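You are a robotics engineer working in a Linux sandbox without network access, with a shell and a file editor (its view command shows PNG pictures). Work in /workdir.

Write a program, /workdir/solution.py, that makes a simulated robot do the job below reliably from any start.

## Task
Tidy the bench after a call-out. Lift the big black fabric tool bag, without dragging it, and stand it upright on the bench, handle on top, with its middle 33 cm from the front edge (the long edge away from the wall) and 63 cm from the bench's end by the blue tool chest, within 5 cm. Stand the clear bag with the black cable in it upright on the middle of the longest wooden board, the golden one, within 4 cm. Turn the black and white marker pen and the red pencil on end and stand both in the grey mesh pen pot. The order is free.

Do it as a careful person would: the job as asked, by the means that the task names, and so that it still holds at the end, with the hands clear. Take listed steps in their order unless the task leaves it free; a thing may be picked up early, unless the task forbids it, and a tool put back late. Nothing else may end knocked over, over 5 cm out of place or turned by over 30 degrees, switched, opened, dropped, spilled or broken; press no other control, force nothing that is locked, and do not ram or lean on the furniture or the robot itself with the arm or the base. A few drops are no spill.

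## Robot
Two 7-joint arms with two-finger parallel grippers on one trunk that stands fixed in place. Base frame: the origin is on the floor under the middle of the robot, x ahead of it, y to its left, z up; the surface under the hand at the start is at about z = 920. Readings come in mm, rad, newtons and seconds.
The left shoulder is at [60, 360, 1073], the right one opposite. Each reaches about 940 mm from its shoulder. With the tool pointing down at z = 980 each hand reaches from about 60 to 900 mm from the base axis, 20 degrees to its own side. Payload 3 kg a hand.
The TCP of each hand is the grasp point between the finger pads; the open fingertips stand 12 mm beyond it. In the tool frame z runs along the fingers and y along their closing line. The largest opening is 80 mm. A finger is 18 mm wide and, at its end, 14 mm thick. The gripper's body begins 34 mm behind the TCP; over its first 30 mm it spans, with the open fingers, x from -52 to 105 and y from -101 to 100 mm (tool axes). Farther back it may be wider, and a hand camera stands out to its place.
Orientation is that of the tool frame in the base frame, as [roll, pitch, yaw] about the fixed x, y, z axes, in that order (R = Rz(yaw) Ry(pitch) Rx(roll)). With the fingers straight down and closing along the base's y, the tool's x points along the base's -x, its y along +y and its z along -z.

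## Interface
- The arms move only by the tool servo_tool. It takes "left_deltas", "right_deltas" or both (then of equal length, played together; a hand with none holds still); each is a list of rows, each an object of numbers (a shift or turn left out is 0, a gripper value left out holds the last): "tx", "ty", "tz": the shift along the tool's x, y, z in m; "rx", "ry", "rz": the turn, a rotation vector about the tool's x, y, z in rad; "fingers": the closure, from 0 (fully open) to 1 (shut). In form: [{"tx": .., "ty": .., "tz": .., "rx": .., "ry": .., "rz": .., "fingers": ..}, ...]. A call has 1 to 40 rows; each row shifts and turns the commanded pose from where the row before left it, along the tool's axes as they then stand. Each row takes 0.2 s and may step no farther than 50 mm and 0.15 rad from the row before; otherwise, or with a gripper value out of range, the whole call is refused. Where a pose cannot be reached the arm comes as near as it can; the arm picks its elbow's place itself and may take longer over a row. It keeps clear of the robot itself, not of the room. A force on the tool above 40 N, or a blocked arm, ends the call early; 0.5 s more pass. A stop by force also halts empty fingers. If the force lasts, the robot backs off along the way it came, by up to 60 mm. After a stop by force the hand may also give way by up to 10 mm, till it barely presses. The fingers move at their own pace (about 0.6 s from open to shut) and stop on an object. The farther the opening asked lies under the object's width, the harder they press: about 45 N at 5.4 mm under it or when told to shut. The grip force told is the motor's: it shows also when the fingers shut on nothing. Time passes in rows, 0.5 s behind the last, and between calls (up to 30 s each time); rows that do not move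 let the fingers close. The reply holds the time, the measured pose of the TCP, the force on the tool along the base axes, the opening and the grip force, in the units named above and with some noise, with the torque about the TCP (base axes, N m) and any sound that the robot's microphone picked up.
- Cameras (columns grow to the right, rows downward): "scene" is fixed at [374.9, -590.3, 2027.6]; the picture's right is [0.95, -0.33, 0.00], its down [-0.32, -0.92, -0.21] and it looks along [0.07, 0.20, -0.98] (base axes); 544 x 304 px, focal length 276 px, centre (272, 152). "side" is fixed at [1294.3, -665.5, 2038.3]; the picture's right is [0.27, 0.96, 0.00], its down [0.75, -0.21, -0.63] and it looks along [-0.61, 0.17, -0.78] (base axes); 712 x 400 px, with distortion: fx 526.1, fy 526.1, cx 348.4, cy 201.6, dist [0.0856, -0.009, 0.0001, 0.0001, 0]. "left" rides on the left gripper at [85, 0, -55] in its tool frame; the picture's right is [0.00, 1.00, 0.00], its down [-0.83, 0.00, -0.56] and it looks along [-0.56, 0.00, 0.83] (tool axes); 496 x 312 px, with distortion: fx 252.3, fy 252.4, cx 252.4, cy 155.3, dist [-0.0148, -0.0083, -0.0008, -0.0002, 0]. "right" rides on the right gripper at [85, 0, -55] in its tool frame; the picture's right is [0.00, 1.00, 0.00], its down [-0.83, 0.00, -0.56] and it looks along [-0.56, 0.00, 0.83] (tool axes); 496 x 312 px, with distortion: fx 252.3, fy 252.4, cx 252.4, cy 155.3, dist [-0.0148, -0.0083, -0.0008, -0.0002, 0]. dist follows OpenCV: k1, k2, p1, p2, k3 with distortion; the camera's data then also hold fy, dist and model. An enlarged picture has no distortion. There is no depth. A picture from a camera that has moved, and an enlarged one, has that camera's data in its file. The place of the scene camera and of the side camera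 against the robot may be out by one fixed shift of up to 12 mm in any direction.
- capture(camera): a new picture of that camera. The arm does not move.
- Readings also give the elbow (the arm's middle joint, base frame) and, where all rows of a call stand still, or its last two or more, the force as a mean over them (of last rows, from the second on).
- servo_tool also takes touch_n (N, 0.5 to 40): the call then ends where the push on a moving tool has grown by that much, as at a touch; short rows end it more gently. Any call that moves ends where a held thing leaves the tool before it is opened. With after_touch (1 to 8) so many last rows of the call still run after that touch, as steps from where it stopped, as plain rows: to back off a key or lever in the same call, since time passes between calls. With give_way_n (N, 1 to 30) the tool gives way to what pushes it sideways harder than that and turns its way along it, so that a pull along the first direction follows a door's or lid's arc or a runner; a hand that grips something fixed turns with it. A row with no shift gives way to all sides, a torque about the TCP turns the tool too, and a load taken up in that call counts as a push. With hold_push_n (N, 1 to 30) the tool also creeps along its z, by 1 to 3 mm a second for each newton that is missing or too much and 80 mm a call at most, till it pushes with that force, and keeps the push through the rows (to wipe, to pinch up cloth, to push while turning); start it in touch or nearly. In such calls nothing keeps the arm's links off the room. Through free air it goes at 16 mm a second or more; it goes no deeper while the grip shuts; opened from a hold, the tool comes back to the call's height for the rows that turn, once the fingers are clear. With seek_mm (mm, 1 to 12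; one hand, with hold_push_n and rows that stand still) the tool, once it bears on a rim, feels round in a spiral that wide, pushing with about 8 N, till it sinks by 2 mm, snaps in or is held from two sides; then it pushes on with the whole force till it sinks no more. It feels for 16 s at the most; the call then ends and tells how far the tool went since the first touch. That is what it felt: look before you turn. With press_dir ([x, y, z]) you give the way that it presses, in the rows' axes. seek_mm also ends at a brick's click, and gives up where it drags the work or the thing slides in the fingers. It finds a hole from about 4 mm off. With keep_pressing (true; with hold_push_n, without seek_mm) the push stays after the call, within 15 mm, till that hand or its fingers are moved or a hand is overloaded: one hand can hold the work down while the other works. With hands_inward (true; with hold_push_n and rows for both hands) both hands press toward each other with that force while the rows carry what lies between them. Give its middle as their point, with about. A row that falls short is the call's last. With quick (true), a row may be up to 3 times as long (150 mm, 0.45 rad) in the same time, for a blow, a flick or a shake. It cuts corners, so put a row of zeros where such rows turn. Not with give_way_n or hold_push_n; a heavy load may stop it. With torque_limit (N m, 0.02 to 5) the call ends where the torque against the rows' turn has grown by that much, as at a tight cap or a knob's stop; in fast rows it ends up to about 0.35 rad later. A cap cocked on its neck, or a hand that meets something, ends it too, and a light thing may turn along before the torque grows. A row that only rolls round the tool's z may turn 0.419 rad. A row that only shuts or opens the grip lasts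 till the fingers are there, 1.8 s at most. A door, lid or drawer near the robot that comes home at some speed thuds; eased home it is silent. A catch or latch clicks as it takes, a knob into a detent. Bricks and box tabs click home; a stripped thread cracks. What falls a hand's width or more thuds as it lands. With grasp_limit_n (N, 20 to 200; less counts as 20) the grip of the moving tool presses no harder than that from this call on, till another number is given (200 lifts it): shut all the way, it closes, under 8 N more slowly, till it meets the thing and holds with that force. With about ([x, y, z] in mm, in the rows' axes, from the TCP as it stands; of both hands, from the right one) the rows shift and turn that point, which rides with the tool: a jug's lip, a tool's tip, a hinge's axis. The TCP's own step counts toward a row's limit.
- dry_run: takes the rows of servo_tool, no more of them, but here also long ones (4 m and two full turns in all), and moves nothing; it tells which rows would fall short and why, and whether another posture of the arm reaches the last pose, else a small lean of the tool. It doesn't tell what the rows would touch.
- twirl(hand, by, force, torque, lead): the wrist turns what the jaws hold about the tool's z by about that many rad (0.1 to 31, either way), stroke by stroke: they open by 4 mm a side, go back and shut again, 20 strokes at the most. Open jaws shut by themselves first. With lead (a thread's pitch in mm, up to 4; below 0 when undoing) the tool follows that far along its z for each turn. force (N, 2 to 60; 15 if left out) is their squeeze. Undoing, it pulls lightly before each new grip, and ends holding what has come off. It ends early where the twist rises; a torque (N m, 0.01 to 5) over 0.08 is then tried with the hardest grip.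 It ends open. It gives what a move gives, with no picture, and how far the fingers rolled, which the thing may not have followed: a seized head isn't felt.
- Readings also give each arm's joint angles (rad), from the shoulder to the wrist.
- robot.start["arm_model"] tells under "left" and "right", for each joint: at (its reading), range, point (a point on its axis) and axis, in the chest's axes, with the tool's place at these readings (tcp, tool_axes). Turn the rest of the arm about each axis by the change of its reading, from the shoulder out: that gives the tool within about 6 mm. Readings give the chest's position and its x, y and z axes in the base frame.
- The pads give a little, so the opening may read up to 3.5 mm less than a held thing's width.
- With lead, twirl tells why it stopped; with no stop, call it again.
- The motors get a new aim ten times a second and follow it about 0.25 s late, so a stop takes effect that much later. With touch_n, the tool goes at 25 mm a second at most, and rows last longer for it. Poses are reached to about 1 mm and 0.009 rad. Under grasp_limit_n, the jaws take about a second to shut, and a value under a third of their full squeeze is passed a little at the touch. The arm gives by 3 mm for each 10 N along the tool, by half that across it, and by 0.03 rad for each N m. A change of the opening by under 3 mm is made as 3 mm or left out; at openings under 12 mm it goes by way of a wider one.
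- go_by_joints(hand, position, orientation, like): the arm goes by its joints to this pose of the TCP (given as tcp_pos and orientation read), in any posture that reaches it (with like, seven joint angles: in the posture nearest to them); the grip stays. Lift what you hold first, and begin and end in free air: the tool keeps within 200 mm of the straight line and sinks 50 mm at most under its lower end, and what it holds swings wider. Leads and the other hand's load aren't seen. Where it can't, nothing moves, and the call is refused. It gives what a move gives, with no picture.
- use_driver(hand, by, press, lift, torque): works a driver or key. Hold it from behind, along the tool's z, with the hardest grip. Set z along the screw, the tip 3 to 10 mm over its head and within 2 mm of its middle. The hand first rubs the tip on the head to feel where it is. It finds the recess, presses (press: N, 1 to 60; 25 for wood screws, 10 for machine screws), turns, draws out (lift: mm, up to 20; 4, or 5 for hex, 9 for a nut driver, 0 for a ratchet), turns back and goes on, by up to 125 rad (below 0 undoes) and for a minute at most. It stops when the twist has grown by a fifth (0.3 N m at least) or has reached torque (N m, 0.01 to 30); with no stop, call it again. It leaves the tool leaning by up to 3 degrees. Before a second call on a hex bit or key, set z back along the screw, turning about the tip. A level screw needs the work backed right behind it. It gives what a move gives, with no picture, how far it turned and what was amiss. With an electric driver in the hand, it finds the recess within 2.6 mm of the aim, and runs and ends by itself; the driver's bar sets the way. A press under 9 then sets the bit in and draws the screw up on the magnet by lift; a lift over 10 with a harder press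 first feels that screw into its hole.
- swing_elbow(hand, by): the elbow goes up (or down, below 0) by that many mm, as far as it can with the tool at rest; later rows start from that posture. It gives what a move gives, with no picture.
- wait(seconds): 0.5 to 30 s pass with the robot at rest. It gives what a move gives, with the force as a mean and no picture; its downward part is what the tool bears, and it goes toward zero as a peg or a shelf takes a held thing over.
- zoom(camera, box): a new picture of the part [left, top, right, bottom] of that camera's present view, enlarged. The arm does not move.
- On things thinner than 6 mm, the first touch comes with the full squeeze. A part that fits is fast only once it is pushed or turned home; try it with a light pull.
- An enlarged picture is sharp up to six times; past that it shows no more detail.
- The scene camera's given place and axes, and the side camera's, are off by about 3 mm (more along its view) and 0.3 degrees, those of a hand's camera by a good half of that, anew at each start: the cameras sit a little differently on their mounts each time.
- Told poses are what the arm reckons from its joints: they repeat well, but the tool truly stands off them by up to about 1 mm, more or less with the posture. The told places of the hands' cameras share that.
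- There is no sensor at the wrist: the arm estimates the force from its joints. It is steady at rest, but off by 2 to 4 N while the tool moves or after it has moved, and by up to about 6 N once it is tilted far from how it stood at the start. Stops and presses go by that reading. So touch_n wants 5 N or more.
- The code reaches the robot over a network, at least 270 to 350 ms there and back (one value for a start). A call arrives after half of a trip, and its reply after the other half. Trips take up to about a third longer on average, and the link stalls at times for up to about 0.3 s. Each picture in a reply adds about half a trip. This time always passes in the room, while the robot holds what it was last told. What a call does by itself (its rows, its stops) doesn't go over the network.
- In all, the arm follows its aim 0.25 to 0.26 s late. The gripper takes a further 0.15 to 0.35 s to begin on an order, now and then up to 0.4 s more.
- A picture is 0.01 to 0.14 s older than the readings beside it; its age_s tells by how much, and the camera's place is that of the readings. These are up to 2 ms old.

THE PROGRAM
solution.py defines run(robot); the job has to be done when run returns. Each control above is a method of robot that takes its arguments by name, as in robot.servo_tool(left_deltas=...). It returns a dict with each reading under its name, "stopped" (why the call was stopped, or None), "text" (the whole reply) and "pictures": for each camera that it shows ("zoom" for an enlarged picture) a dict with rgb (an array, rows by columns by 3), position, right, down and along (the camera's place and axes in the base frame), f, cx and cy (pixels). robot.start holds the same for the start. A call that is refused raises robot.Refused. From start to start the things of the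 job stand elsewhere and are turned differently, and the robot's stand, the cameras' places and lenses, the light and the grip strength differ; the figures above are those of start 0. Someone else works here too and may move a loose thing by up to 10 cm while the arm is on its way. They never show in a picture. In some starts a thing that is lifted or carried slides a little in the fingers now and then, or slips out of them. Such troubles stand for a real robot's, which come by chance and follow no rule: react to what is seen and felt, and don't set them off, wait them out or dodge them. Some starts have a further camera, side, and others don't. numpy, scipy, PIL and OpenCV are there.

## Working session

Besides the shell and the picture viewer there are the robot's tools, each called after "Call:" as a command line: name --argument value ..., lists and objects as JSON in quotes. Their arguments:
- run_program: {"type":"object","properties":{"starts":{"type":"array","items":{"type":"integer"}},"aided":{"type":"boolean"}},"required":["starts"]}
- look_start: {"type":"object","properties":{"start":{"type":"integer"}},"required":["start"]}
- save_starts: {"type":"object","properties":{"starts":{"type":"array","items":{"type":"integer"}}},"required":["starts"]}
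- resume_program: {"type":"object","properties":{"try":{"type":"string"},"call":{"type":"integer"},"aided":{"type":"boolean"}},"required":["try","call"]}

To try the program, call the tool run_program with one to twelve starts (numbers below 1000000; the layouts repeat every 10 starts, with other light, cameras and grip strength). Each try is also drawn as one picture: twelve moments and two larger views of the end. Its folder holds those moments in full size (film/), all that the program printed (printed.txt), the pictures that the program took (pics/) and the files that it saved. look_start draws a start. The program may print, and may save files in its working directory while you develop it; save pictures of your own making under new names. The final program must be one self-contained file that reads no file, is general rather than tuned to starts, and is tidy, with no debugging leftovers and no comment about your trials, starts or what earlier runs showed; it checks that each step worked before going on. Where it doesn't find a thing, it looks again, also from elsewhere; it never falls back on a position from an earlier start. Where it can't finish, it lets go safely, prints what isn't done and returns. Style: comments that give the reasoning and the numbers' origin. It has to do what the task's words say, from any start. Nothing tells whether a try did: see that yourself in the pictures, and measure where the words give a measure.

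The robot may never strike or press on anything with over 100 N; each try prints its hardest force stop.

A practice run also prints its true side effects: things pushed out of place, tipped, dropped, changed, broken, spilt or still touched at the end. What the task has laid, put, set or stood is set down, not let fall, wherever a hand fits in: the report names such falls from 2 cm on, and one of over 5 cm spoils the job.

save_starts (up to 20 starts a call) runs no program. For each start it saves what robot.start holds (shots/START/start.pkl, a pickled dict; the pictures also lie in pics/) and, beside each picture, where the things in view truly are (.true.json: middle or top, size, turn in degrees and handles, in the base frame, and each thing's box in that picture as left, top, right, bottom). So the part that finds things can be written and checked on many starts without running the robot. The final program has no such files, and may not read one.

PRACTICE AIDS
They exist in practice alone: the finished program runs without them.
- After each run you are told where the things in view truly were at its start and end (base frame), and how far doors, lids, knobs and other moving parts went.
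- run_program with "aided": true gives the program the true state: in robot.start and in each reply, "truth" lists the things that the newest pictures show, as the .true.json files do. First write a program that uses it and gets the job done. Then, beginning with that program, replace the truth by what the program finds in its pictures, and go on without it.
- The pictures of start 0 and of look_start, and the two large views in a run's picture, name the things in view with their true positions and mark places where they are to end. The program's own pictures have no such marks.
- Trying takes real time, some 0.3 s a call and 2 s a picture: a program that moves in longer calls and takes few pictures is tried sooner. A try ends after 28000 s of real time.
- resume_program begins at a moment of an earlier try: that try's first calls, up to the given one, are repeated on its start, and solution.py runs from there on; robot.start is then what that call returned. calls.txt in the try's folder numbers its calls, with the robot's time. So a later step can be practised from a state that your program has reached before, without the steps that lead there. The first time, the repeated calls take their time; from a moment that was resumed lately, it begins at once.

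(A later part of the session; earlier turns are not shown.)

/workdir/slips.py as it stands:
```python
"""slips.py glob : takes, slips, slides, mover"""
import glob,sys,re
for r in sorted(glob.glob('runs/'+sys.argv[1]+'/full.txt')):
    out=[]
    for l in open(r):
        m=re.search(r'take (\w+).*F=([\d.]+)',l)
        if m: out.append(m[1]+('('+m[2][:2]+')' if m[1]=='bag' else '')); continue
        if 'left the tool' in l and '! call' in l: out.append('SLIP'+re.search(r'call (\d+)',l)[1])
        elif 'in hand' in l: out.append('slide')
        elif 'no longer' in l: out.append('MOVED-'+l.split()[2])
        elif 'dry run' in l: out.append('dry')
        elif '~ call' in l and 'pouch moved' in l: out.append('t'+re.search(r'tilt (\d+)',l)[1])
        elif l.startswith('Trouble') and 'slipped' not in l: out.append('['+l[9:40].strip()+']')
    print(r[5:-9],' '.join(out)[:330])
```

```bash
cd /workdir; python slips.py '031_*'; echo; cat runs/031_start56/full.txt | cut -c1-220
```

```text
031_start50 bag(23) pouch marker pencil SLIP168 pencil
031_start51 bag(40) pouch marker SLIP142 [no way to handle the marker was] pencil
031_start52 bag(31) pouch marker pencil slide
031_start53 bag(34) [stopped in row 27 (left hand):] pouch t0 SLIP101 pouch marker pencil
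031_start54 bag(23) pouch MOVED-marker marker pencil
031_start55 bag(33) pouch marker pencil
031_start56 bag(19) pouch slide SLIP109 pouch [no way to handle the pouch was] dry marker pencil slide [no way to handle the pouch was] [no way to handle the pouch was]
031_start57 bag(28) SLIP64 MOVED-bag [the fingers shut to 0 mm, which] MOVED-bag [no way to handle the pouch was] marker [no way to handle the pencil was] [stopped in row 3 (right hand):] MOVED-bag [stopped in row 4 (right hand):] MOVED-bag [no way to handle the pouch was] pencil MOVED-bag MOVED-bag [stopped in row 3 (right hand):] [stopped
031_start58 bag(43) pouch marker pencil
031_start59 bag(20) SLIP63 bag(20) pouch t0 SLIP135 dry MOVED-marker marker pencil

  c16 survey
  c19 bench goal error 2
  c28 examine bag guess[-0,-0,1° s0.39] -> ok [2,-1,0° s0.37] n=3
  c40 examine pouch guess[1,-3,-1° s0.39] -> ok [2,-1,1° s0.50] n=3
  c45 examine pot guess[2,0,0° s0.69] -> ok [1,1,0° s0.84] n=2
  c50 examine board guess[1,1,1° s0.66] -> ok [-0,-0,0° s0.63] n=2
  c53 examine marker guess[-2,1,-0° s0.52] -> ok [-2,1,-1° s0.52] n=1
  c57 examine pencil guess[6,1,0° s0.75] -> ok [5,2,0° s0.71] n=1
  c63 begin bag left  merit 0.97 t=219
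  c65 glance bag [-0,-1,0° s0.35]
  c68 take bag's handle left w=12.6 F=19.8
  c96 examine bag guess[1,4,-0° s1.00] -> ok [2,-1,-0° s0.37] n=3
  c101 begin pouch left  merit 0.81 t=308
  c102 glance pouch [-2,-1,-3° s0.45]
  c104 glance pouch [-3,-1,-3° s0.49]
  c106 take pouch left w=69.7 F=19.7
  ~ call 109 pouch in hand [52.  0. 68.] -> [56.  0. 75.] w 65.2
  ! call 109 servo_tool stopped: stopped in row 23 (left hand): the held thing left the tool; the commanded pose is now the measured one
  c110 take pouch left w=65.2 F=19.0
Trouble: it has slipped out of the fingers
  c121 examine board guess[-0,-0,0° s0.63] -> ok [-2,1,0° s0.61] n=2
  c130 examine pouch guess[2,-0,0° s1.00] -> ok [-1,0,1° s0.47] n=3
Trouble: no way to handle the pouch was found
  c136 dry run: NO left hand would fall short: row 2, 3, 4 (row 2: the arm would meet the other arm; short by 20.0 mm and 0.0 rad; another posture of the arm reaches the last pose)
  c144 begin marker right 45.0 merit 0.50 t=415
  c146 glance marker [-2,5,-1° s0.58]
  c148 glance marker [-4,5,-2° s0.55]
  c150 take marker right w=19.4 F=19.9
  c154 begin marker right  merit 0.99 t=444
  c155 glance pot [3,-2,0° s0.73]
  c158 glance pot [4,-2,0° s0.62]
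  ~ call 161 servo_tool: marker moved [12. -7. -2.] to [373.0, -106.0, 990.0] yaw -31.0->-31.0 tilt 69 hand dist 47 t=461.0
  c170 examine pot guess[3,-2,0° s0.73] -> ok [2,-2,0° s0.79] n=2
  pen_in_pot marker s0.61 err [-3.  3. -2.] true off 17
  c176 begin pencil left 35.0 merit 0.94 t=494
  c178 glance pencil [7,-0,0° s0.74]
  c180 glance pencil [7,2,-1° s0.77]
  c182 take pencil left w=5.6 F=20.2
  c187 begin pencil left  merit 0.92 t=519
  c188 glance pot [1,0,0° s0.68]
  ~ call 189 pencil in hand [34.  1. 40.] -> [33.  1. 44.] w 5.6
  c191 glance pot [3,-1,0° s0.50]
  ~ call 194 servo_tool: pencil moved [ 12.   7. -15.] to [370.0, -116.0, 995.0] yaw 152.0->160.0 tilt 55 hand dist 71 t=537.1
  c203 examine pot guess[1,0,0° s0.68] -> ok [0,-0,0° s0.77] n=2
  pen_in_pot pencil s0.65 err [-3.  1.  1.] true off 18
  c212 examine bag guess[2,-1,-0° s0.37] -> ok [2,-0,-0° s0.36] n=3
  c218 examine board guess[-2,1,0° s0.61] -> ok [-2,1,0° s0.61] n=2
  c227 examine pouch guess[-1,0,1° s0.47] -> ok [2,0,2° s0.45] n=3
  c233 examine pot guess[0,-0,0° s0.77] -> ok [1,0,0° s0.78] n=2
  pen_in_pot marker s0.43 err [-3. -0. -2.] true off 16
  c238 examine pot guess[1,0,0° s0.78] -> ok [0,-0,0° s0.78] n=2
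  pen_in_pot pencil s0.72 err [-3.  0.  1.] true off 18
Trouble: no way to handle the pouch was found
  c246 examine bag guess[2,-0,-0° s0.36] -> ok [1,-1,0° s0.36] n=3
  c252 examine board guess[-2,1,0° s0.61] -> ok [-2,1,0° s0.61] n=2
  c261 examine pouch guess[2,0,2° s0.45] -> ok [2,0,2° s0.45] n=3
  c267 examine pot guess[0,-0,0° s0.78] -> ok [-0,1,0° s0.78] n=2
  pen_in_pot marker s0.42 err [-1. -1. -2.] true off 15
  c272 examine pot guess[-0,1,0° s0.78] -> ok [1,0,0° s0.78] n=2
  pen_in_pot pencil s0.72 err [-3.  0.  1.] true off 18
Trouble: no way to handle the pouch was found
  c280 examine bag guess[1,-1,0° s0.36] -> ok [2,-1,-0° s0.36] n=3
  c286 examine board guess[-2,1,0° s0.61] -> ok [-2,1,0° s0.61] n=2
  c295 examine pouch guess[2,0,2° s0.45] -> ok [2,0,2° s0.45] n=3
  c301 examine pot guess[1,0,0° s0.78] -> ok [0,1,0° s0.78] n=2
  pen_in_pot marker s0.42 err [-2. -1. -2.] true off 16
  c306 examine pot guess[0,1,0° s0.78] -> ok [1,0,0° s0.78] n=2
  pen_in_pot pencil s0.72 err [-3.  0.  1.] true off 18
Not done: pouch
```

```bash
cd /workdir; cat runs/031_start57/full.txt | cut -c1-200 | head -70; echo ======; cat runs/031_start53/full.txt | cut -c1-220 | head -40
```

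```text
  c16 survey
  c20 bench goal error 3
  c29 examine bag guess[-0,1,-0° s0.40] -> ok [-0,-1,0° s0.36] n=3
  c38 examine pouch guess[2,-3,0° s0.45] -> ok [1,-2,0° s0.48] n=3
  c42 examine pot guess[0,0,0° s0.72] -> ok [0,-3,0° s0.72] n=2
  c49 examine board guess[-1,-1,1° s0.61] -> ok [-2,0,0° s0.61] n=2
  c52 examine marker guess[-1,1,-0° s0.62] -> ok [3,3,0° s0.56] n=1
  c54 examine pencil guess[5,-2,0° s0.79] -> ok [3,-1,1° s0.73] n=1
  c58 begin bag right  merit 0.97 t=196
  c60 glance bag [-0,-2,-1° s0.42]
  c63 take bag's handle right w=11.7 F=28.8
  ~ call 64 servo_tool: bag moved [33. -2.  7.] to [547.0, -292.0, 1050.0] yaw -86.0->-85.0 tilt 5 hand dist 169 t=211.6
  ~ call 64 servo_tool: board moved [ 5. -1.  0.] to [745.0, -381.0, 929.0] yaw -90.0->-90.0 tilt 0 hand dist 371 t=211.6
  ! call 64 servo_tool stopped: stopped in row 22 (right hand): the held thing left the tool; the commanded pose is now the measured one
Trouble: it has slipped out of the fingers
  c76 examine bag guess[-5,-35,-1° s0.36] -> ok [-4,10,1° s0.29] n=3
  c79 begin bag right  merit 0.98 t=239
  c81 glance bag [34,-1,92° s0.38]
Trouble: the bag is no longer where it was seen
  c90 examine bag guess[-4,10,1° s0.29] -> ok [-1,7,0° s0.30] n=3
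  c93 begin bag right  merit 0.98 t=264
  c95 glance bag [-11,2,2° s0.33]
Trouble: the fingers shut to 0 mm, which is not the bag's handle
  c110 examine bag guess[-2,-5,0° s0.30] -> ok [-1,7,0° s0.32] n=3
  c113 begin bag right  merit 0.90 t=302
  c115 glance bag [8,21,-178° s0.36]
Trouble: the bag is no longer where it was seen
  c124 examine bag guess[-1,7,0° s0.32] -> ok [-1,7,-0° s0.30] n=3
Trouble: no way to handle the pouch was found
  c128 begin marker right 45.0 merit 0.67 t=341
  c130 glance marker [-1,3,-0° s0.64]
  c132 glance marker [-0,2,0° s0.65]
  c134 take marker right w=19.5 F=29.1
  c139 begin marker right  merit 0.98 t=371
  c140 glance pot [-1,-3,0° s0.40]
  c143 glance pot [-4,-4,0° s0.38]
  ~ call 146 servo_tool: marker moved [ 2. 11. -2.] to [232.0, -544.0, 990.0] yaw 81.0->80.0 tilt 71 hand dist 50 t=387.8
  c154 examine pot guess[-1,-3,0° s0.40] -> ok [-3,-2,0° s0.49] n=2
  pen_in_pot marker s0.52 err [-3.  0. -2.] true off 15
Trouble: no way to handle the pencil was found
  c163 examine bag guess[-1,7,-0° s0.30] -> ok [-2,8,1° s0.30] n=3
  c172 examine board guess[-3,-5,0° s0.61] -> ok [-1,1,0° s0.58] n=2
  c178 examine pouch guess[1,-2,0° s0.48] -> ok [1,-2,-0° s0.51] n=3
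  c182 examine pot guess[-3,-2,0° s0.49] -> ok [-1,-2,0° s0.58] n=2
  pen_in_pot marker s0.58 err [-3.  1. -1.] true off 15
  c184 examine pencil guess[3,-1,1° s0.73] -> ok [6,-1,1° s0.73] n=1
  c187 begin bag right  merit 0.90 t=491
  c189 glance bag [-2,-4,-8° s0.33]
Trouble: stopped in row 3 (right hand): the force on the tool changed by as much as was asked; the commanded pose now lies on the row's line, as far along as the tool got
  c203 examine bag guess[-2,8,1° s0.30] -> ok [-1,6,0° s0.31] n=3
  c207 begin bag right  merit 0.90 t=527
  c209 glance bag [36,-1,91° s0.34]
Trouble: the bag is no longer where it was seen
  c218 examine bag guess[-1,6,0° s0.31] -> ok [-3,8,1° s0.30] n=3
  c221 begin bag right  merit 0.91 t=554
  c223 glance bag [-6,0,3° s0.35]
Trouble: stopped in row 4 (right hand): the force on the tool changed by as much as was asked; the commanded pose now lies on the row's line, as far along as the tool got
  c237 examine bag guess[-3,8,1° s0.30] -> ok [-1,7,0° s0.31] n=3
  c240 begin bag right  merit 0.83 t=588
  c242 glance bag [-8,25,172° s0.37]
Trouble: the bag is no longer where it was seen
  c251 examine bag guess[-1,7,0° s0.31] -> ok [-5,9,2° s0.30] n=3
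Trouble: no way to handle the pouch was found
  c255 begin pencil right 22.0 merit -0.07 t=640
  c257 glance pencil [4,0,0° s0.79]
  c259 glance pencil [2,1,-0° s0.77]
  c261 take pencil right w=6.0 F=29.5
  c265 begin pencil right  merit 0.86 t=664
  c266 glance pot [-4,-1,0° s0.46]
  c269 glance pot [1,-3,0° s0.30]
======
  c16 survey
  c21 bench goal error 2
  c30 examine bag guess[2,-2,0° s0.37] -> ok [1,-1,0° s0.39] n=3
  c37 examine pouch guess[2,-0,-1° s0.49] -> ok [2,-1,1° s0.57] n=3
  c41 examine pot guess[-1,-2,0° s0.85] -> ok [-1,-1,0° s0.83] n=2
  c48 examine board guess[-1,0,-0° s0.65] -> ok [-1,-0,-0° s0.65] n=2
  c50 examine marker guess[2,-1,-0° s0.48] -> ok [-2,1,-0° s0.53] n=1
  c52 examine pencil guess[6,1,0° s0.71] -> ok [5,1,0° s0.73] n=1
  c56 begin bag left  merit 0.51 t=198
  c58 glance bag [0,-2,2° s0.34]
  c61 take bag's handle left w=11.0 F=34.8
  ! call 64 servo_tool stopped: stopped in row 27 (left hand): the force on the tool passed its limit at 40 N (the readings are from after the
Trouble: stopped in row 27 (left hand): the force on the tool passed its limit at 40 N (the readings are from after the stop); the commanded pose is now the measured one
  c90 examine bag guess[14,142,-1° s0.39] -> ok [3,-0,1° s0.36] n=3
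  c94 begin pouch left  merit 0.66 t=285
  c95 glance pouch [1,-1,-1° s0.50]
  c97 glance pouch [-0,0,-2° s0.55]
  c99 take pouch left w=72.5 F=21.1
  ~ call 101 servo_tool: pouch moved [5. 3. 0.] to [705.0, 298.0, 1020.0] yaw 179.0->-177.0 tilt 0 hand dist 92 t=302.3
  ! call 101 servo_tool stopped: stopped in row 3 (left hand): the held thing left the tool; the commanded pose is now the measured one
Trouble: it has slipped out of the fingers
  c110 examine board guess[-1,-0,-0° s0.65] -> ok [-1,-0,-0° s0.63] n=2
  c118 examine pouch guess[-7,-0,-3° s1.00] -> ok [2,-1,-1° s0.51] n=3
  c121 begin pouch left  merit 0.64 t=353
  c122 glance pouch [1,-2,-1° s0.50]
  c124 glance pouch [-0,-0,-4° s0.51]
  c126 take pouch left w=69.8 F=20.9
  c132 glance board [none]
  c142 examine board guess[-1,-0,-0° s0.63] -> ok [-1,-1,-0° s0.61] n=2
  c153 examine pouch guess[3,1,-1° s1.00] -> ok [2,-2,1° s0.53] n=3
  c158 begin marker left 35.0 merit 0.96 t=441
  c160 glance marker [-2,0,0° s0.56]
  c162 glance marker [-2,0,1° s0.57]
  c164 take marker left w=19.2 F=35.2
  c168 begin marker left  merit 0.99 t=472
  c169 glance pot [-1,-1,0° s0.70]
  c172 glance pot [1,0,0° s0.43]
  ~ call 175 servo_tool: marker moved [  0. -14.  -2.] to [502.0, 177.0, 990.0] yaw -89.0->-89.0 tilt 68 hand dist 49 t=489.7
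  c184 examine pot guess[-1,-1,0° s0.70] -> ok [-0,-0,0° s0.79] n=2
  pen_in_pot marker s0.43 err [-0.  1. -2.] true off 16
```

```bash
cd /workdir; cat lg.py | head -30; cat offline.py; python lg.py 031_start53 60 82 left bag 2>&1 | cut -c1-200
```

```text
import pickle,sys,numpy as np
L=pickle.load(open(f'runs/{sys.argv[1]}/log.pkl','rb')); a,b=int(sys.argv[2]),int(sys.argv[3]); h=sys.argv[4]; names=sys.argv[5:]
for n,w,st,rd,T in L['calls']:
    if a<=n<=b:
        print(n,w,rd['t'],rd[h+'_tcp_pos'],np.round(np.degrees(rd[h+'_orientation'])),'F',rd[h+'_force'],'T',rd[h+'_wrist_torque'],'w',rd[h+'_width'],rd[h+'_gripper_force'],*[(T[k].get('centre'),T[k].get('yaw'),T[k].get('tilt'),T[k].get('foot_top_z')) for k in names if k in T],'STOP' if st else '')
import pickle,time,glob,sys
from geo import load,benchframe
exec(''.join(open(f).read()+'\n\n' for f in sorted(glob.glob('/workdir/src/*.py'))))
NAMES={'packed tool bag':'bag','bagged cable':'pouch','oak sign board':'board','pen pot':'pot','marker pen':'marker','pencil':'pencil'}
class Fake:
    class Refused(Exception): pass
    def __init__(s,d): s.start=dict(d)
def true_layout(T):
    L=Layout(); c,ex,ey=benchframe(T)
    L.bench=Bench(np.append(c-485*ex+630*ey,920.),np.append(ex,0),-np.append(ey,0))
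    for k,n in NAMES.items(): L.places[n]=Place(np.array(T[k]['centre'][:2]+[920.]),np.radians(T[k]['yaw']))
    return L
def setup(k):
    d,T=load(k); L=true_layout(T); b=Body(Fake(d),L); b.readings=dict(d)
    for h in HANDS:
        q=fan_plans(b,h,np.radians(75))[0].first; b.parking[h]=q; b.readings[h+'_joint angles']=q
    return b,L
60 servo_tool 206.9 [631.3, 449.6, 1155.4] [-180.   15.  179.] F [-0.1, 1.2, 1.6] T [-0.09, -0.11, 0.16] w 43.9 0.1 ([633.0, 506.0, 1042.0], 179.0, 0, [920.0, 1165.0]) 
61 servo_tool 208.9 [630.8, 448.3, 1155.3] [-180.   15.  179.] F [-2.1, -1.4, 0.0] T [-0.17, -0.3, -0.23] w 11.0 34.8 ([633.0, 506.0, 1042.0], 179.0, 0, [920.0, 1165.0]) 
62 servo_tool 214.9 [632.8, 488.2, 1216.7] [-162.   14. -175.] F [-1.0, 0.8, -25.4] T [-0.2, -0.25, -0.15] w 10.8 35.0 ([634.0, 503.0, 1089.0], -180.0, 21, [929.0, 1250.0]) 
63 wait 216.4 [632.8, 488.2, 1216.5] [-162.   14. -175.] F [-0.6, 0.9, -26.0] T [-0.13, -0.06, -0.01] w 10.8 34.6 ([634.0, 503.0, 1089.0], -180.0, 21, [929.0, 1249.0]) 
64 servo_tool 222.6 [645.8, 675.6, 1214.9] [-161.   14. -175.] F [-1.1, 0.7, -24.6] T [-0.17, -0.24, 0.11] w 10.8 34.8 ([647.0, 694.0, 1083.0], 180.0, 18, [927.0, 1240.0]) STOP
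65 servo_tool 227.9 [646.5, 674.6, 1188.0] [-161.   14. -175.] F [1.4, 0.6, -19.7] T [-0.4, -0.03, 0.05] w 10.8 34.8 ([648.0, 693.0, 1057.0], 180.0, 18, [900.0, 1213.0]) STOP
66 servo_tool 229.5 [646.7, 666.9, 1186.8] [-163.   14. -176.] F [3.4, 1.2, -15.0] T [-0.32, -0.15, -0.04] w 10.8 34.6 ([648.0, 689.0, 1056.0], 180.0, 16, [902.0, 1210.0]) 
67 servo_tool 231.0 [646.7, 659.1, 1185.2] [-165.   15. -176.] F [2.2, 0.6, -9.0] T [-0.3, -0.1, 0.17] w 10.8 35.3 ([648.0, 685.0, 1055.0], 180.0, 15, [904.0, 1206.0]) 
68 servo_tool 232.5 [646.6, 651.5, 1183.7] [-166.   15. -177.] F [3.7, -1.1, -7.2] T [-0.37, -0.32, 0.11] w 10.8 34.8 ([648.0, 681.0, 1054.0], 180.0, 13, [905.0, 1202.0]) 
69 servo_tool 234.0 [646.6, 644.1, 1181.3] [-168.   15. -177.] F [3.2, 0.4, -8.4] T [-0.1, -0.24, 0.13] w 10.8 34.9 ([648.0, 678.0, 1053.0], 180.0, 11, [907.0, 1198.0]) 
70 servo_tool 235.6 [646.5, 635.9, 1179.0] [-170.   15. -178.] F [0.8, -0.7, -5.5] T [0.01, -0.38, 0.38] w 10.8 34.7 ([647.0, 674.0, 1052.0], 180.0, 10, [909.0, 1194.0]) 
71 servo_tool 237.2 [646.3, 627.4, 1176.1] [-171.   15. -178.] F [2.1, -0.5, -6.3] T [-0.16, -0.08, 0.12] w 10.8 35.3 ([647.0, 669.0, 1050.0], 180.0, 8, [911.0, 1189.0]) 
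72 servo_tool 238.8 [646.0, 619.3, 1173.0] [-173.   15. -179.] F [0.8, -1.5, -6.2] T [-0.41, -0.42, -0.01] w 10.8 34.6 ([647.0, 665.0, 1048.0], 180.0, 6, [913.0, 1183.0]) 
73 servo_tool 240.4 [646.0, 611.8, 1169.7] [-175.   15. -179.] F [2.8, 0.5, -7.3] T [-0.13, -0.25, -0.02] w 10.8 34.5 ([647.0, 661.0, 1046.0], 180.0, 4, [915.0, 1178.0]) 
74 servo_tool 241.7 [646.0, 604.7, 1167.0] [-176.   15. -179.] F [1.7, -1.1, -6.5] T [0.06, -0.17, -0.04] w 10.8 35.0 ([647.0, 657.0, 1045.0], 180.0, 3, [916.0, 1173.0]) 
75 servo_tool 243.2 [645.8, 597.0, 1162.8] [-178.   15. -180.] F [0.8, -0.4, -8.3] T [-0.19, -0.36, 0.18] w 10.8 35.2 ([647.0, 653.0, 1043.0], 180.0, 1, [918.0, 1167.0]) 
76 servo_tool 244.8 [645.8, 593.8, 1161.8] [-179.   15.  180.] F [3.0, 7.5, -3.0] T [-0.43, 0.01, -0.03] w 10.8 35.3 ([647.0, 652.0, 1042.0], 180.0, 0, [919.0, 1165.0]) 
77 servo_tool 246.0 [645.8, 593.6, 1161.8] [-179.   15.  180.] F [4.4, 4.6, -2.5] T [-0.54, -0.15, 0.02] w 10.8 35.0 ([647.0, 652.0, 1042.0], 180.0, 0, [919.0, 1165.0]) 
78 servo_tool 247.2 [645.8, 593.6, 1161.8] [-179.   15.  180.] F [2.9, 2.6, 1.0] T [-0.59, -0.09, -0.05] w 10.8 35.3 ([647.0, 652.0, 1042.0], 180.0, 0, [919.0, 1165.0]) 
79 servo_tool 251.3 [645.0, 594.3, 1162.3] [-179.   14.  180.] F [0.0, 0.2, 1.6] T [-0.24, -0.15, 0.08] w 54.0 0.1 ([646.0, 649.0, 1042.0], 180.0, 0, [920.0, 1165.0]) 
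80 servo_tool 253.8 [636.8, 593.5, 1184.3] [-179.   14.  180.] F [-0.2, 0.7, -1.3] T [-0.08, -0.24, -0.13] w 54.0 0.0 ([646.0, 649.0, 1042.0], 180.0, 0, [920.0, 1165.0]) 
81 servo_tool 255.5 [628.3, 594.6, 1229.4] [-180.   15.  180.] F [-1.3, 0.6, 0.0] T [-0.28, -0.45, 0.18] w 54.0 0.1 ([646.0, 649.0, 1042.0], 180.0, 0, [920.0, 1165.0]) 
82 servo_tool 257.4 [628.1, 594.5, 1229.5] [-180.   15.  180.] F [-1.4, 0.5, 0.2] T [-0.27, -0.42, 0.2] w 79.9 0.1 ([646.0, 649.0, 1042.0], 180.0, 0, [920.0, 1165.0]) 
```

View /workdir/runs/031_start53/film.png

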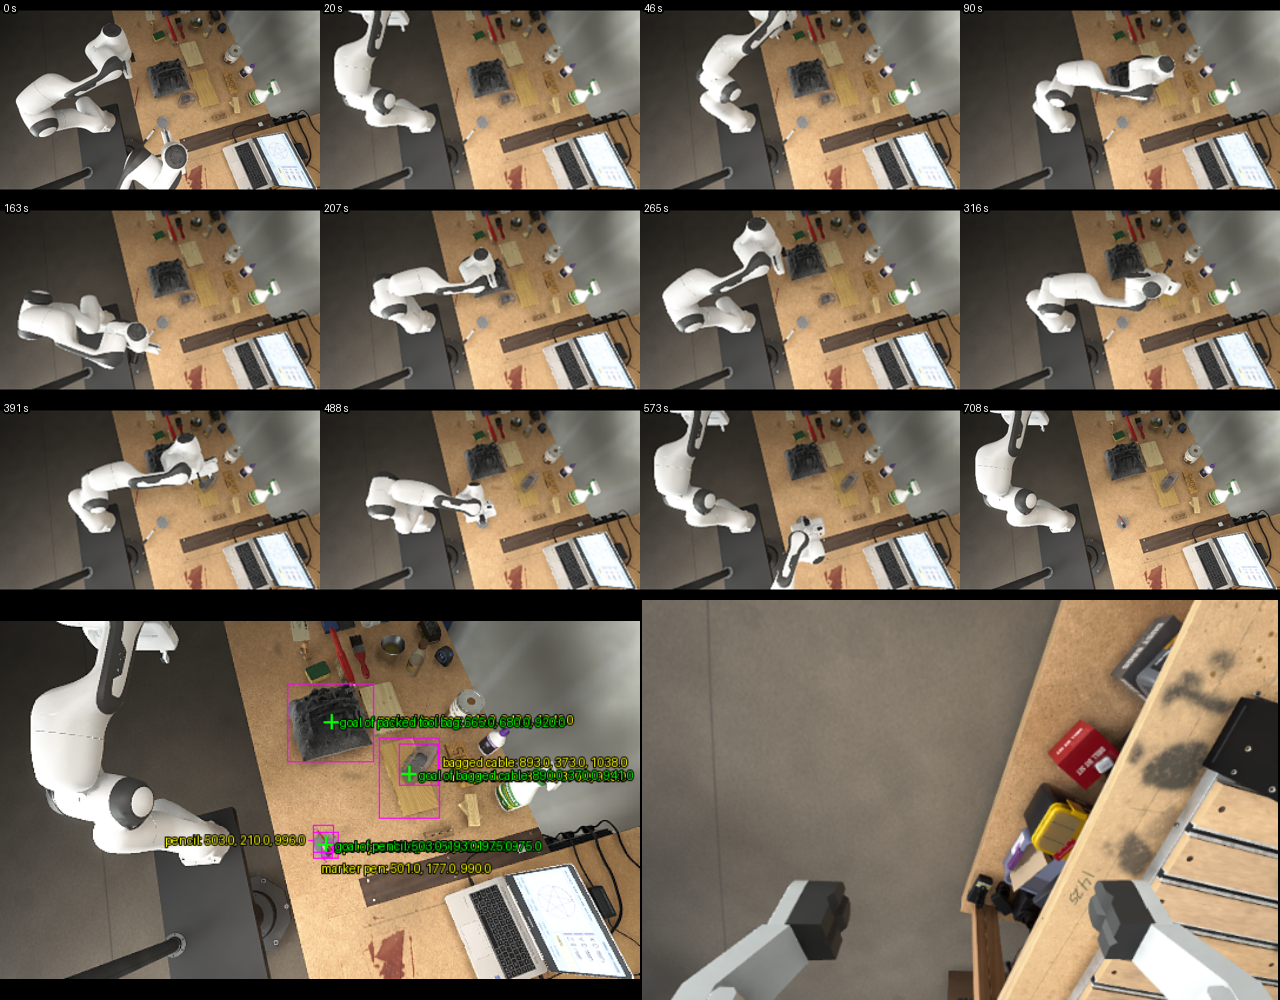

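```bash
cd /workdir; python lg.py 031_start56 105 116 left pouch | cut -c1-220; python lg.py 031_start57 61 67 right bag | cut -c1-220; cat t38.py; cat t41.py; sed -n 1,60p src/60_plans.py
```

```text
105 servo_tool 320.3 [595.8, -112.8, 1105.9] [-180.   35.   77.] F [-1.2, 1.6, 1.9] T [-0.01, -0.4, 0.09] w 79.9 0.1 ([597.0, -109.0, 1020.0], -104.0, 0, [920.0, 1120.0]) 
106 servo_tool 321.8 [596.1, -112.6, 1106.2] [-180.   35.   77.] F [-0.9, 1.4, 2.0] T [-0.05, -0.32, 0.16] w 69.7 19.7 ([597.0, -109.0, 1020.0], -104.0, 0, [920.0, 1120.0]) 
107 servo_tool 322.8 [596.1, -112.6, 1106.2] [-180.   35.   77.] F [-0.8, 1.5, 2.2] T [-0.04, -0.31, 0.16] w 69.7 20.2 ([597.0, -109.0, 1020.0], -104.0, 0, [920.0, 1120.0]) 
108 servo_tool 324.5 [610.8, -103.8, 1116.1] [180.  35.  80.] F [-1.9, 1.6, -0.7] T [-0.1, -0.36, 0.11] w 69.7 20.4 ([612.0, -101.0, 1030.0], -100.0, 0, [929.0, 1130.0]) 
109 servo_tool 329.8 [762.0, -37.8, 1134.1] [-180.   35.  116.] F [-3.4, 0.4, 0.5] T [0.23, -0.04, 0.44] w 65.2 18.7 ([761.0, -35.0, 1041.0], -64.0, 0, [941.0, 1142.0]) STOP
110 servo_tool 330.9 [761.7, -37.9, 1133.6] [-180.   35.  116.] F [-3.0, 0.4, 2.3] T [0.27, 0.06, 0.4] w 65.2 19.0 ([761.0, -35.0, 1040.0], -64.0, 0, [940.0, 1141.0]) 
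111 servo_tool 331.9 [761.7, -37.9, 1133.6] [-180.   35.  116.] F [-3.0, 0.5, 2.4] T [0.27, 0.06, 0.4] w 65.2 18.9 ([761.0, -35.0, 1041.0], -64.0, 0, [940.0, 1141.0]) 
112 servo_tool 334.4 [806.4, -17.8, 1142.8] [180.  35. 126.] F [-2.0, 1.4, 0.7] T [-0.02, -0.16, 0.46] w 65.2 19.1 ([805.0, -15.0, 1050.0], -54.0, 1, [949.0, 1150.0]) 
113 servo_tool 337.7 [805.8, -17.5, 1131.1] [-180.   35.  126.] F [-2.3, 1.7, 2.1] T [-0.25, -0.08, 0.31] w 65.2 19.1 ([804.0, -15.0, 1038.0], -54.0, 0, [938.0, 1138.0]) STOP
114 servo_tool 339.0 [805.8, -17.6, 1131.1] [180.  35. 126.] F [-2.5, 1.6, 1.7] T [-0.25, -0.13, 0.32] w 79.9 0.0 ([804.0, -15.0, 1038.0], -54.0, 0, [938.0, 1138.0]) 
115 servo_tool 341.2 [794.2, -1.9, 1159.7] [-180.   35.  126.] F [-2.4, 2.3, 1.6] T [-0.19, -0.09, 0.41] w 79.9 0.2 ([804.0, -15.0, 1038.0], -54.0, 0, [938.0, 1138.0]) 
116 servo_tool 343.1 [775.2, 24.7, 1204.2] [-180.   35.  126.] F [-2.2, 1.3, 2.1] T [-0.05, -0.1, 0.35] w 79.9 0.2 ([804.0, -15.0, 1038.0], -54.0, 0, [938.0, 1138.0]) 
61 servo_tool 201.7 [570.5, -285.7, 1189.9] [-180.   -0.  -86.] F [-0.7, -0.3, 1.8] T [0.06, -0.11, 0.02] w 43.9 0.1 ([513.0, -290.0, 1042.0], -86.0, 0, [920.0, 1165.0]) 
62 servo_tool 204.3 [570.2, -285.6, 1154.2] [180.  -0. -85.] F [0.6, -0.9, 0.9] T [0.23, -0.1, 0.08] w 43.9 0.0 ([513.0, -290.0, 1042.0], -86.0, 0, [920.0, 1165.0]) 
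63 servo_tool 206.3 [572.3, -285.2, 1154.4] [180.  -0. -86.] F [7.4, 0.9, 1.3] T [0.19, -0.05, -0.29] w 11.7 28.8 ([514.0, -290.0, 1043.0], -86.0, 0, [920.0, 1165.0]) 
64 servo_tool 211.6 [531.0, -289.8, 1218.2] [-162.    0.  -85.] F [0.9, -1.2, 1.6] T [0.17, 0.07, 0.09] w 0.0 20.7 ([547.0, -292.0, 1050.0], -85.0, 5, [917.0, 1184.0]) STOP
65 servo_tool 213.2 [531.2, -289.8, 1218.4] [-162.    0.  -85.] F [0.3, 0.2, 0.7] T [0.11, 0.02, 0.13] w 54.1 0.1 ([547.0, -292.0, 1051.0], -85.0, 5, [917.0, 1184.0]) 
66 servo_tool 215.7 [520.6, -290.8, 1251.6] [-162.    0.  -85.] F [0.0, -0.8, 0.0] T [0.21, -0.01, 0.0] w 54.1 0.1 ([547.0, -292.0, 1051.0], -85.0, 5, [917.0, 1184.0]) 
67 servo_tool 217.1 [508.8, -291.9, 1284.2] [-162.    0.  -85.] F [0.6, 0.6, -0.2] T [0.06, -0.03, 0.13] w 54.1 0.1 ([547.0, -292.0, 1051.0], -85.0, 5, [917.0, 1184.0]) 
"""false pitch on upright pouches"""
from ds import *
import itertools
for r in sorted(glob.glob('runs/'+sys.argv[1]+'/log.pkl')):
    L=pickle.load(open(r,'rb')); P=L['pics']; groups=[]
    for i,p in enumerate(P):
        if p['tag']=='examine pouch' and p['camera'] in HANDS:
            if groups and groups[-1][-1][0]==i-1 and len(groups[-1])<3: groups[-1].append((i,p))
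            else: groups.append([(i,p)])
    out=[]
    for g in groups[:int(sys.argv[2])]:
        ps=[dict(p,rgb=cv2.imdecode(p['png'],1)) for _,p in g]; t=ps[-1]['truth']['pouch']
        lay=Layout()
        for n in ('bag','pot'): lay.places[n]=tplace(ps[-1],n)
        e=Eyes.__new__(Eyes); e.layout=lay
        vs=e.unhidden('pouch',[view(p) for p in ps]); look=LOOKS['pouch']
        tp=Place(np.array(t['centre'][:2]+[920. if t['foot_top_z'][0]<930 else 938.]),np.radians(t['yaw']))
        f=search(look,vs,tp.surroundings)
        if not f: out.append('none'); continue
        f=f[0]; t0=time.time()
        b=upright_or_leaning(replace(f,score=-1),vs)
        out.append(f"t{t['tilt']} n{len(vs)} {f.score:.2f}/{b.score:.2f} p{np.degrees(b.pitch):.0f} e{gap(b.foot,tp.foot):.0f} {time.time()-t0:.0f}s")
    print(r[5:-8],' | '.join(out),flush=True)
from offline import *
for k in range(int(sys.argv[1]),10,2):
    b,L=setup(k); be=L.bench; L.places['bag']=Place(be.point(314,646),bearing(be.inward))
    t=time.time(); p0=max(pouch_plans(b,L),key=lambda p:p.merit); g=p0.detail; t=time.time()-t
    legs=pouch_legs(L,list(p0.frames[3:6]),g); way=np.concatenate(legs)@np.linalg.inv(g)
    i=np.argmin(np.abs(L.blocks_of('board',L.places['board'])[0].distance(level(way[:,:3,3])+920*UP)-20)); f=way[i]
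    print(k,p0.hand,f"{p0.merit:.2f} x.normal {abs(np.diff(L.blocks_of('board',L.places['board'])[0].distance(level(carried(f,[(-5,0,0),(5,0,0)]))))[0])/10:.2f} lean {np.degrees(np.arcsin(g[0,2]))*-np.sign(g[0,0]):.0f} turn {np.degrees(wrap(bearing(way[-1][:3,0])-bearing(way[0][:3,0]))):.0f} legs {len(legs)} end off {gap(way[-1][:3,3],L.places['board'].foot):.0f} {t:.0f}s",flush=True)
class Layout:
    """What is known of the bench and the things on it."""

    def __init__(self):
        self.bench = None
        self.places = {}        # bag, pouch, board, pot, and the pens that lie on the bench
        self.potted = {}        # the pens that stand in the pot: (foot, top)

    def put(self, name, place):
        """Gives a thing a new place; the pot takes the pens in it along."""
        if name == "pot" and name in self.places:
            shift = place.foot - self.places[name].foot
            self.potted = {pen: (low + shift, top + shift) for pen, (low, top) in self.potted.items()}
        self.places[name] = place

    def supposing(self, **places):
        """A copy with these things in other places."""
        layout = copy(self)
        layout.places = dict(self.places, **places)
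        return layout

    def ground(self, name, point):
        """The point on the bench, or on the board, that the named thing would stand on there."""
        on_board = name != "board" and "board" in self.places and self.blocks_of(
            "board", self.places["board"])[0].distance(level(point) + BENCH_Z * UP) < 0
        return level(point) + (BENCH_Z + BOARD_HEIGHT * on_board) * UP

    def blocks(self, without=(), floor=-20.0):
        """The room that is taken. The bench counts as floor mm high: more to keep over unknown clutter."""
        blocks = [Block(np.zeros(3), 0.0, (5000, 5000), BENCH_Z + floor)]
        if self.bench:
            # Bottles and tins stand along the wall, the tallest 280 mm high.
            blocks.append(Block(self.bench.point(1750, 0), bearing(self.bench.inward), (1000, 3000), BENCH_Z + 290))
        for name, place in self.places.items():
            if name not in without:
                blocks += self.blocks_of(name, place)
        return blocks

    def blocks_of(self, name, place):
        foot, yaw, z = place.foot, place.yaw, place.foot[2]
        if name == "bag":
            # It narrows towards the top.
            return [Block(foot, yaw, BAG_HALF, z + 130), Block(foot, yaw, (125, 105), z + BAG_BODY_HEIGHT),
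                    Block(foot, yaw, (90, 65), z + BAG_HEIGHT)]
        if name == "pouch":
            reach = POUCH_HEIGHT / 2 * abs(np.sin(place.pitch))
            return [Block(foot, yaw, (POUCH_HALF[0] + reach, POUCH_HALF[1]), z + POUCH_HEIGHT)]
        if name == "board":
            return [Block(foot, yaw, BOARD_HALF, z + BOARD_HEIGHT)]
        if name == "pot":
            blocks = [Block(foot, 0.0, (0, 0), z + POT_HEIGHT, POT_RADIUS)]
            for low, top in self.potted.values():
                blocks += [Block(point, 0.0, (0, 0), point[2] + 3, 10) for point in np.linspace(low, top, 8)[5:]]
            return blocks
        length, radius = PENS[name]
        return [Block(foot, yaw, (length / 2, radius), z + 2 * radius)]


def box_points(half, heights):
    """Points at most 30 mm apart all over a footprint, at each of these heights."""
```

```bash
cd /workdir; cat src/15_places.py; cat exp.py; cat dev/x10.py | head -80; cat ds.py
```

```text
def frames_at(rows, height):
    """The frames of a thing that rests at this height, for rows of (x, y, yaw, pitch).

    Only the pouch is ever pitched: it then stands on a short side of its base.
    """
    frames = np.tile(np.eye(4), (len(rows), 1, 1))
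    frames[:, :3, :3] = Rotation.from_euler("ZY", rows[:, 2:]).as_matrix()
    middles = height + POUCH_HEIGHT / 2 * np.cos(rows[:, 3]) + POUCH_HALF[0] * np.abs(np.sin(rows[:, 3]))
    frames[:, :3, 3] = np.column_stack([rows[:, :2], middles]) - POUCH_HEIGHT / 2 * frames[:, :3, 2]
    return frames


@dataclass
class Place:
    """Where a thing is: the point under its middle, and the way that its x axis points."""
    foot: np.ndarray
    yaw: float = 0.0
    pitch: float = 0.0
    score: float = 1.0

    @property
    def row(self):
        return np.array([*self.foot[:2], self.yaw, self.pitch])

    @property
    def frame(self):
        return frames_at(self.row[None], self.foot[2])[0]

    @property
    def surroundings(self):
        """Where the thing may be after someone has moved it."""
        return Block(self.foot, 0.0, (130, 130), BENCH_Z + BAG_HEIGHT)


@dataclass
class Bench:
    corner: np.ndarray      # where the front edge meets the end by the tool chest
    inward: np.ndarray      # from the front edge towards the wall
    along: np.ndarray       # from that end along the bench

    def point(self, from_front, from_end):
        return self.corner + from_front * self.inward + from_end * self.along

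    def depth(self, points):
        return (points - self.corner) @ self.inward

    @property
    def work_area(self):
        """The bench's free wing, up to the clutter along the wall."""
        return Block(self.point(380, 750), bearing(self.inward), (390, 750), BENCH_Z + BAG_HEIGHT)


"""exp.py file : builds solution.py from the truth build with Job.run replaced by the experiment in file"""
import sys,subprocess
subprocess.run(['python','build.py',sys.argv[2] if len(sys.argv)>2 else 'truth'])
s=open('solution.py').read()
s=s.replace("_run=run\n",open(sys.argv[1]).read()+"\n_run=experiment\n"); open('solution.py','w').write(s); compile(s,'s','exec')
def experiment(robot):
    job=Job(robot); L,body=job.layout,job.body; h=H; rng=np.random.default_rng()
    robot.capture(camera='scene'); robot.capture(camera=h)
    globals()['print']=lambda *a:_LOG.append(' '.join(map(str,a)))
    def true(n):
        t=robot.T[n]; return Place(np.array(t['centre'][:2]+[round(t['foot_top_z'][0]/18-920/18)*18+920.]),np.radians(t['yaw']))
    b=robot.T['bench wing top']; ex=heading(np.radians(b['yaw']+90)); al=np.cross(ex,UP)
    L.bench=Bench(np.array(b['top'])-485*ex-630*al,ex,al)
    for n in LOOKS: L.places[n]=true(n)
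    for hand in HANDS: body.parking[hand]=fan_plans(body,hand,np.radians(75))[0].first
    body.parked.add(other_hand(h))
    board=L.places['board']; job.unsure=set(); job.board_doubted=True
    edge=lambda p: L.blocks_of('board',board)[0].distance(level(p)+920*UP) if L.blocks_of('board',board)[0].distance(level(p)+920*UP)>0 else L.blocks_of('board',board)[0].distance(level(p)+800*UP)
    S={}
    def begin(name,planner):
        place=true('pouch'); place.foot[:2]+=rng.normal(0,1.0,2); L.places['pouch']=place
        back=edge(place.foot)<85; yaw=place.yaw+wrap(bearing(ex)+rng.uniform(*YAWS)-place.yaw,np.pi)
        goal=Place(board.foot-175*ex+rng.uniform(0,50)*al,yaw) if back else Place(board.foot+18*UP-25*ex+rng.uniform(-10,20)*al,place.yaw if YAWS[0]<wrap(place.yaw-bearing(ex)-YAWS[0],np.pi*1)+YAWS[0]<YAWS[1] else yaw)
        side=1 if heading(place.yaw)@body.frame(h)[:3,0]>0 else -1
        grasp=pouch_grasp(np.radians(LEAN),side); fr=np.array(pouch_path(place,goal,grasp,(place.foot+goal.foot)/2)[0])
        body.feel(h,[shifted(fr[1],20*UP)]); S.update(back=back,grasp=grasp,drop=None if back else rng.uniform(*ZONE))
        return Plan(h,fr,None,None,1,grasp)
    glide=body.glide
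    def dropping(hand,frames,step=25.0,turn=0.1,**o):
        if S.get('drop') is not None and body.holding and step==10:
            rows=body.rows(hand,frames,step,turn); f=body.frame(hand); w=body.opening(hand)
            for k,r in enumerate(rows):
                m=np.eye(4); m[:3,3]=[1000*r[a] for a in('tx','ty','tz')]; m[:3,:3]=Rotation.from_rotvec([r[a] for a in('rx','ry','rz')]).as_matrix(); f=f@m
                if edge((f@np.linalg.inv(S['grasp']))[:3,3])<S['drop'] and 1<k<len(rows)-1:
                    rows[k-1]['fingers']=1-(w+3.5)/80; rows[k+1]['fingers']=1-(w-4.5)/80; S['drop']=None
                    body.holding=None; body.call('servo_tool',**{h+'_deltas':rows[:k+2]}); t=robot.T['pouch']
                    S['mimic']=f"m e{edge(np.array(t['centre'])):.0f} t{t['tilt']} z{t['foot_top_z'][0]-920:.0f}"
                    raise Trouble('mimic')
        return glide(hand,frames,step,turn,**o)
    body.glide=dropping
    q0=body.posture(h); real=job.begin,job.last_look
    for k in range(COUNT):
        n0=robot.n; S.clear(); t=robot.T['pouch']
        if t['tilt']>5:
            job.begin,job.last_look=real; job.unsure.add('pouch'); body.tried=[]; S['mimic']='RECOVER'
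        else: job.begin,job.last_look=begin,lambda *a:None
        tr=job.attempt(job.move_pouch); t=robot.T['pouch']
        if S.get('mimic')=='RECOVER': body.parked.discard(other_hand(h)); body.park(other_hand(h)); body.park(h) if 0 else body.travel(h,q0)
        elif tr is None and t['tilt']<4: continue
        rows=[(n,T['pouch']) for n,w,st,rd,T in robot.calls if n>n0 and st and 'left the' in st]
        builtins.print('B' if S.get('back') else '',S.get('mimic',''),*[f"c{n} e{edge(np.array(p['centre'])):.0f} t{p['tilt']}" for n,p in rows],'' if rows or str(tr)=='mimic' else str(tr)[-20:],f"> e{edge(np.array(t['centre'])):.0f} t{t['tilt']} h{t['foot_top_z'][1]-920:.0f}",end='; ')
        if 'short' in str(tr) or t['tilt']>45 or isinstance(tr,NoWay): break
"""dev dataset helpers"""
import pickle,glob,numpy as np,cv2,time,sys
exec(''.join(open(f).read()+'\n\n' for f in sorted(glob.glob('/workdir/src/*.py'))))
from lv import pics,tile
RUNS=['006_start1','007_start0','007_start11','007_start2','007_start3','007_start4','007_start5']
NEW=['012_start%d'%k for k in (10,12,13,14,15,16,17,18,19,6,7,8)]
def view(p):
    d=dict(p['meta'],rgb=p['rgb']); v=View(d,p['readings'][p['camera']+'_width'] if p['camera'] in HANDS else None); v.p=p; return v
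def tplace(p,n):
    t=p['truth'][n]; return Place(np.array(t['centre'][:2]+[float(t['foot_top_z'][0]) if n=='pouch' else 920.]),np.radians(t['yaw']))
def draw(v,parts,frame,im=None,col=(0,255,0),s=1):
    im=cv2.resize(v.p['rgb'],None,fx=s,fy=s,interpolation=cv2.INTER_CUBIC) if im is None else im
    for part in parts:
        px,_=v.project(carried(frame,part.corners)); cv2.polylines(im,[cv2.convexHull(((px+.5)*s-.5).round().astype(np.int32))],True,col,1)
    return im
```

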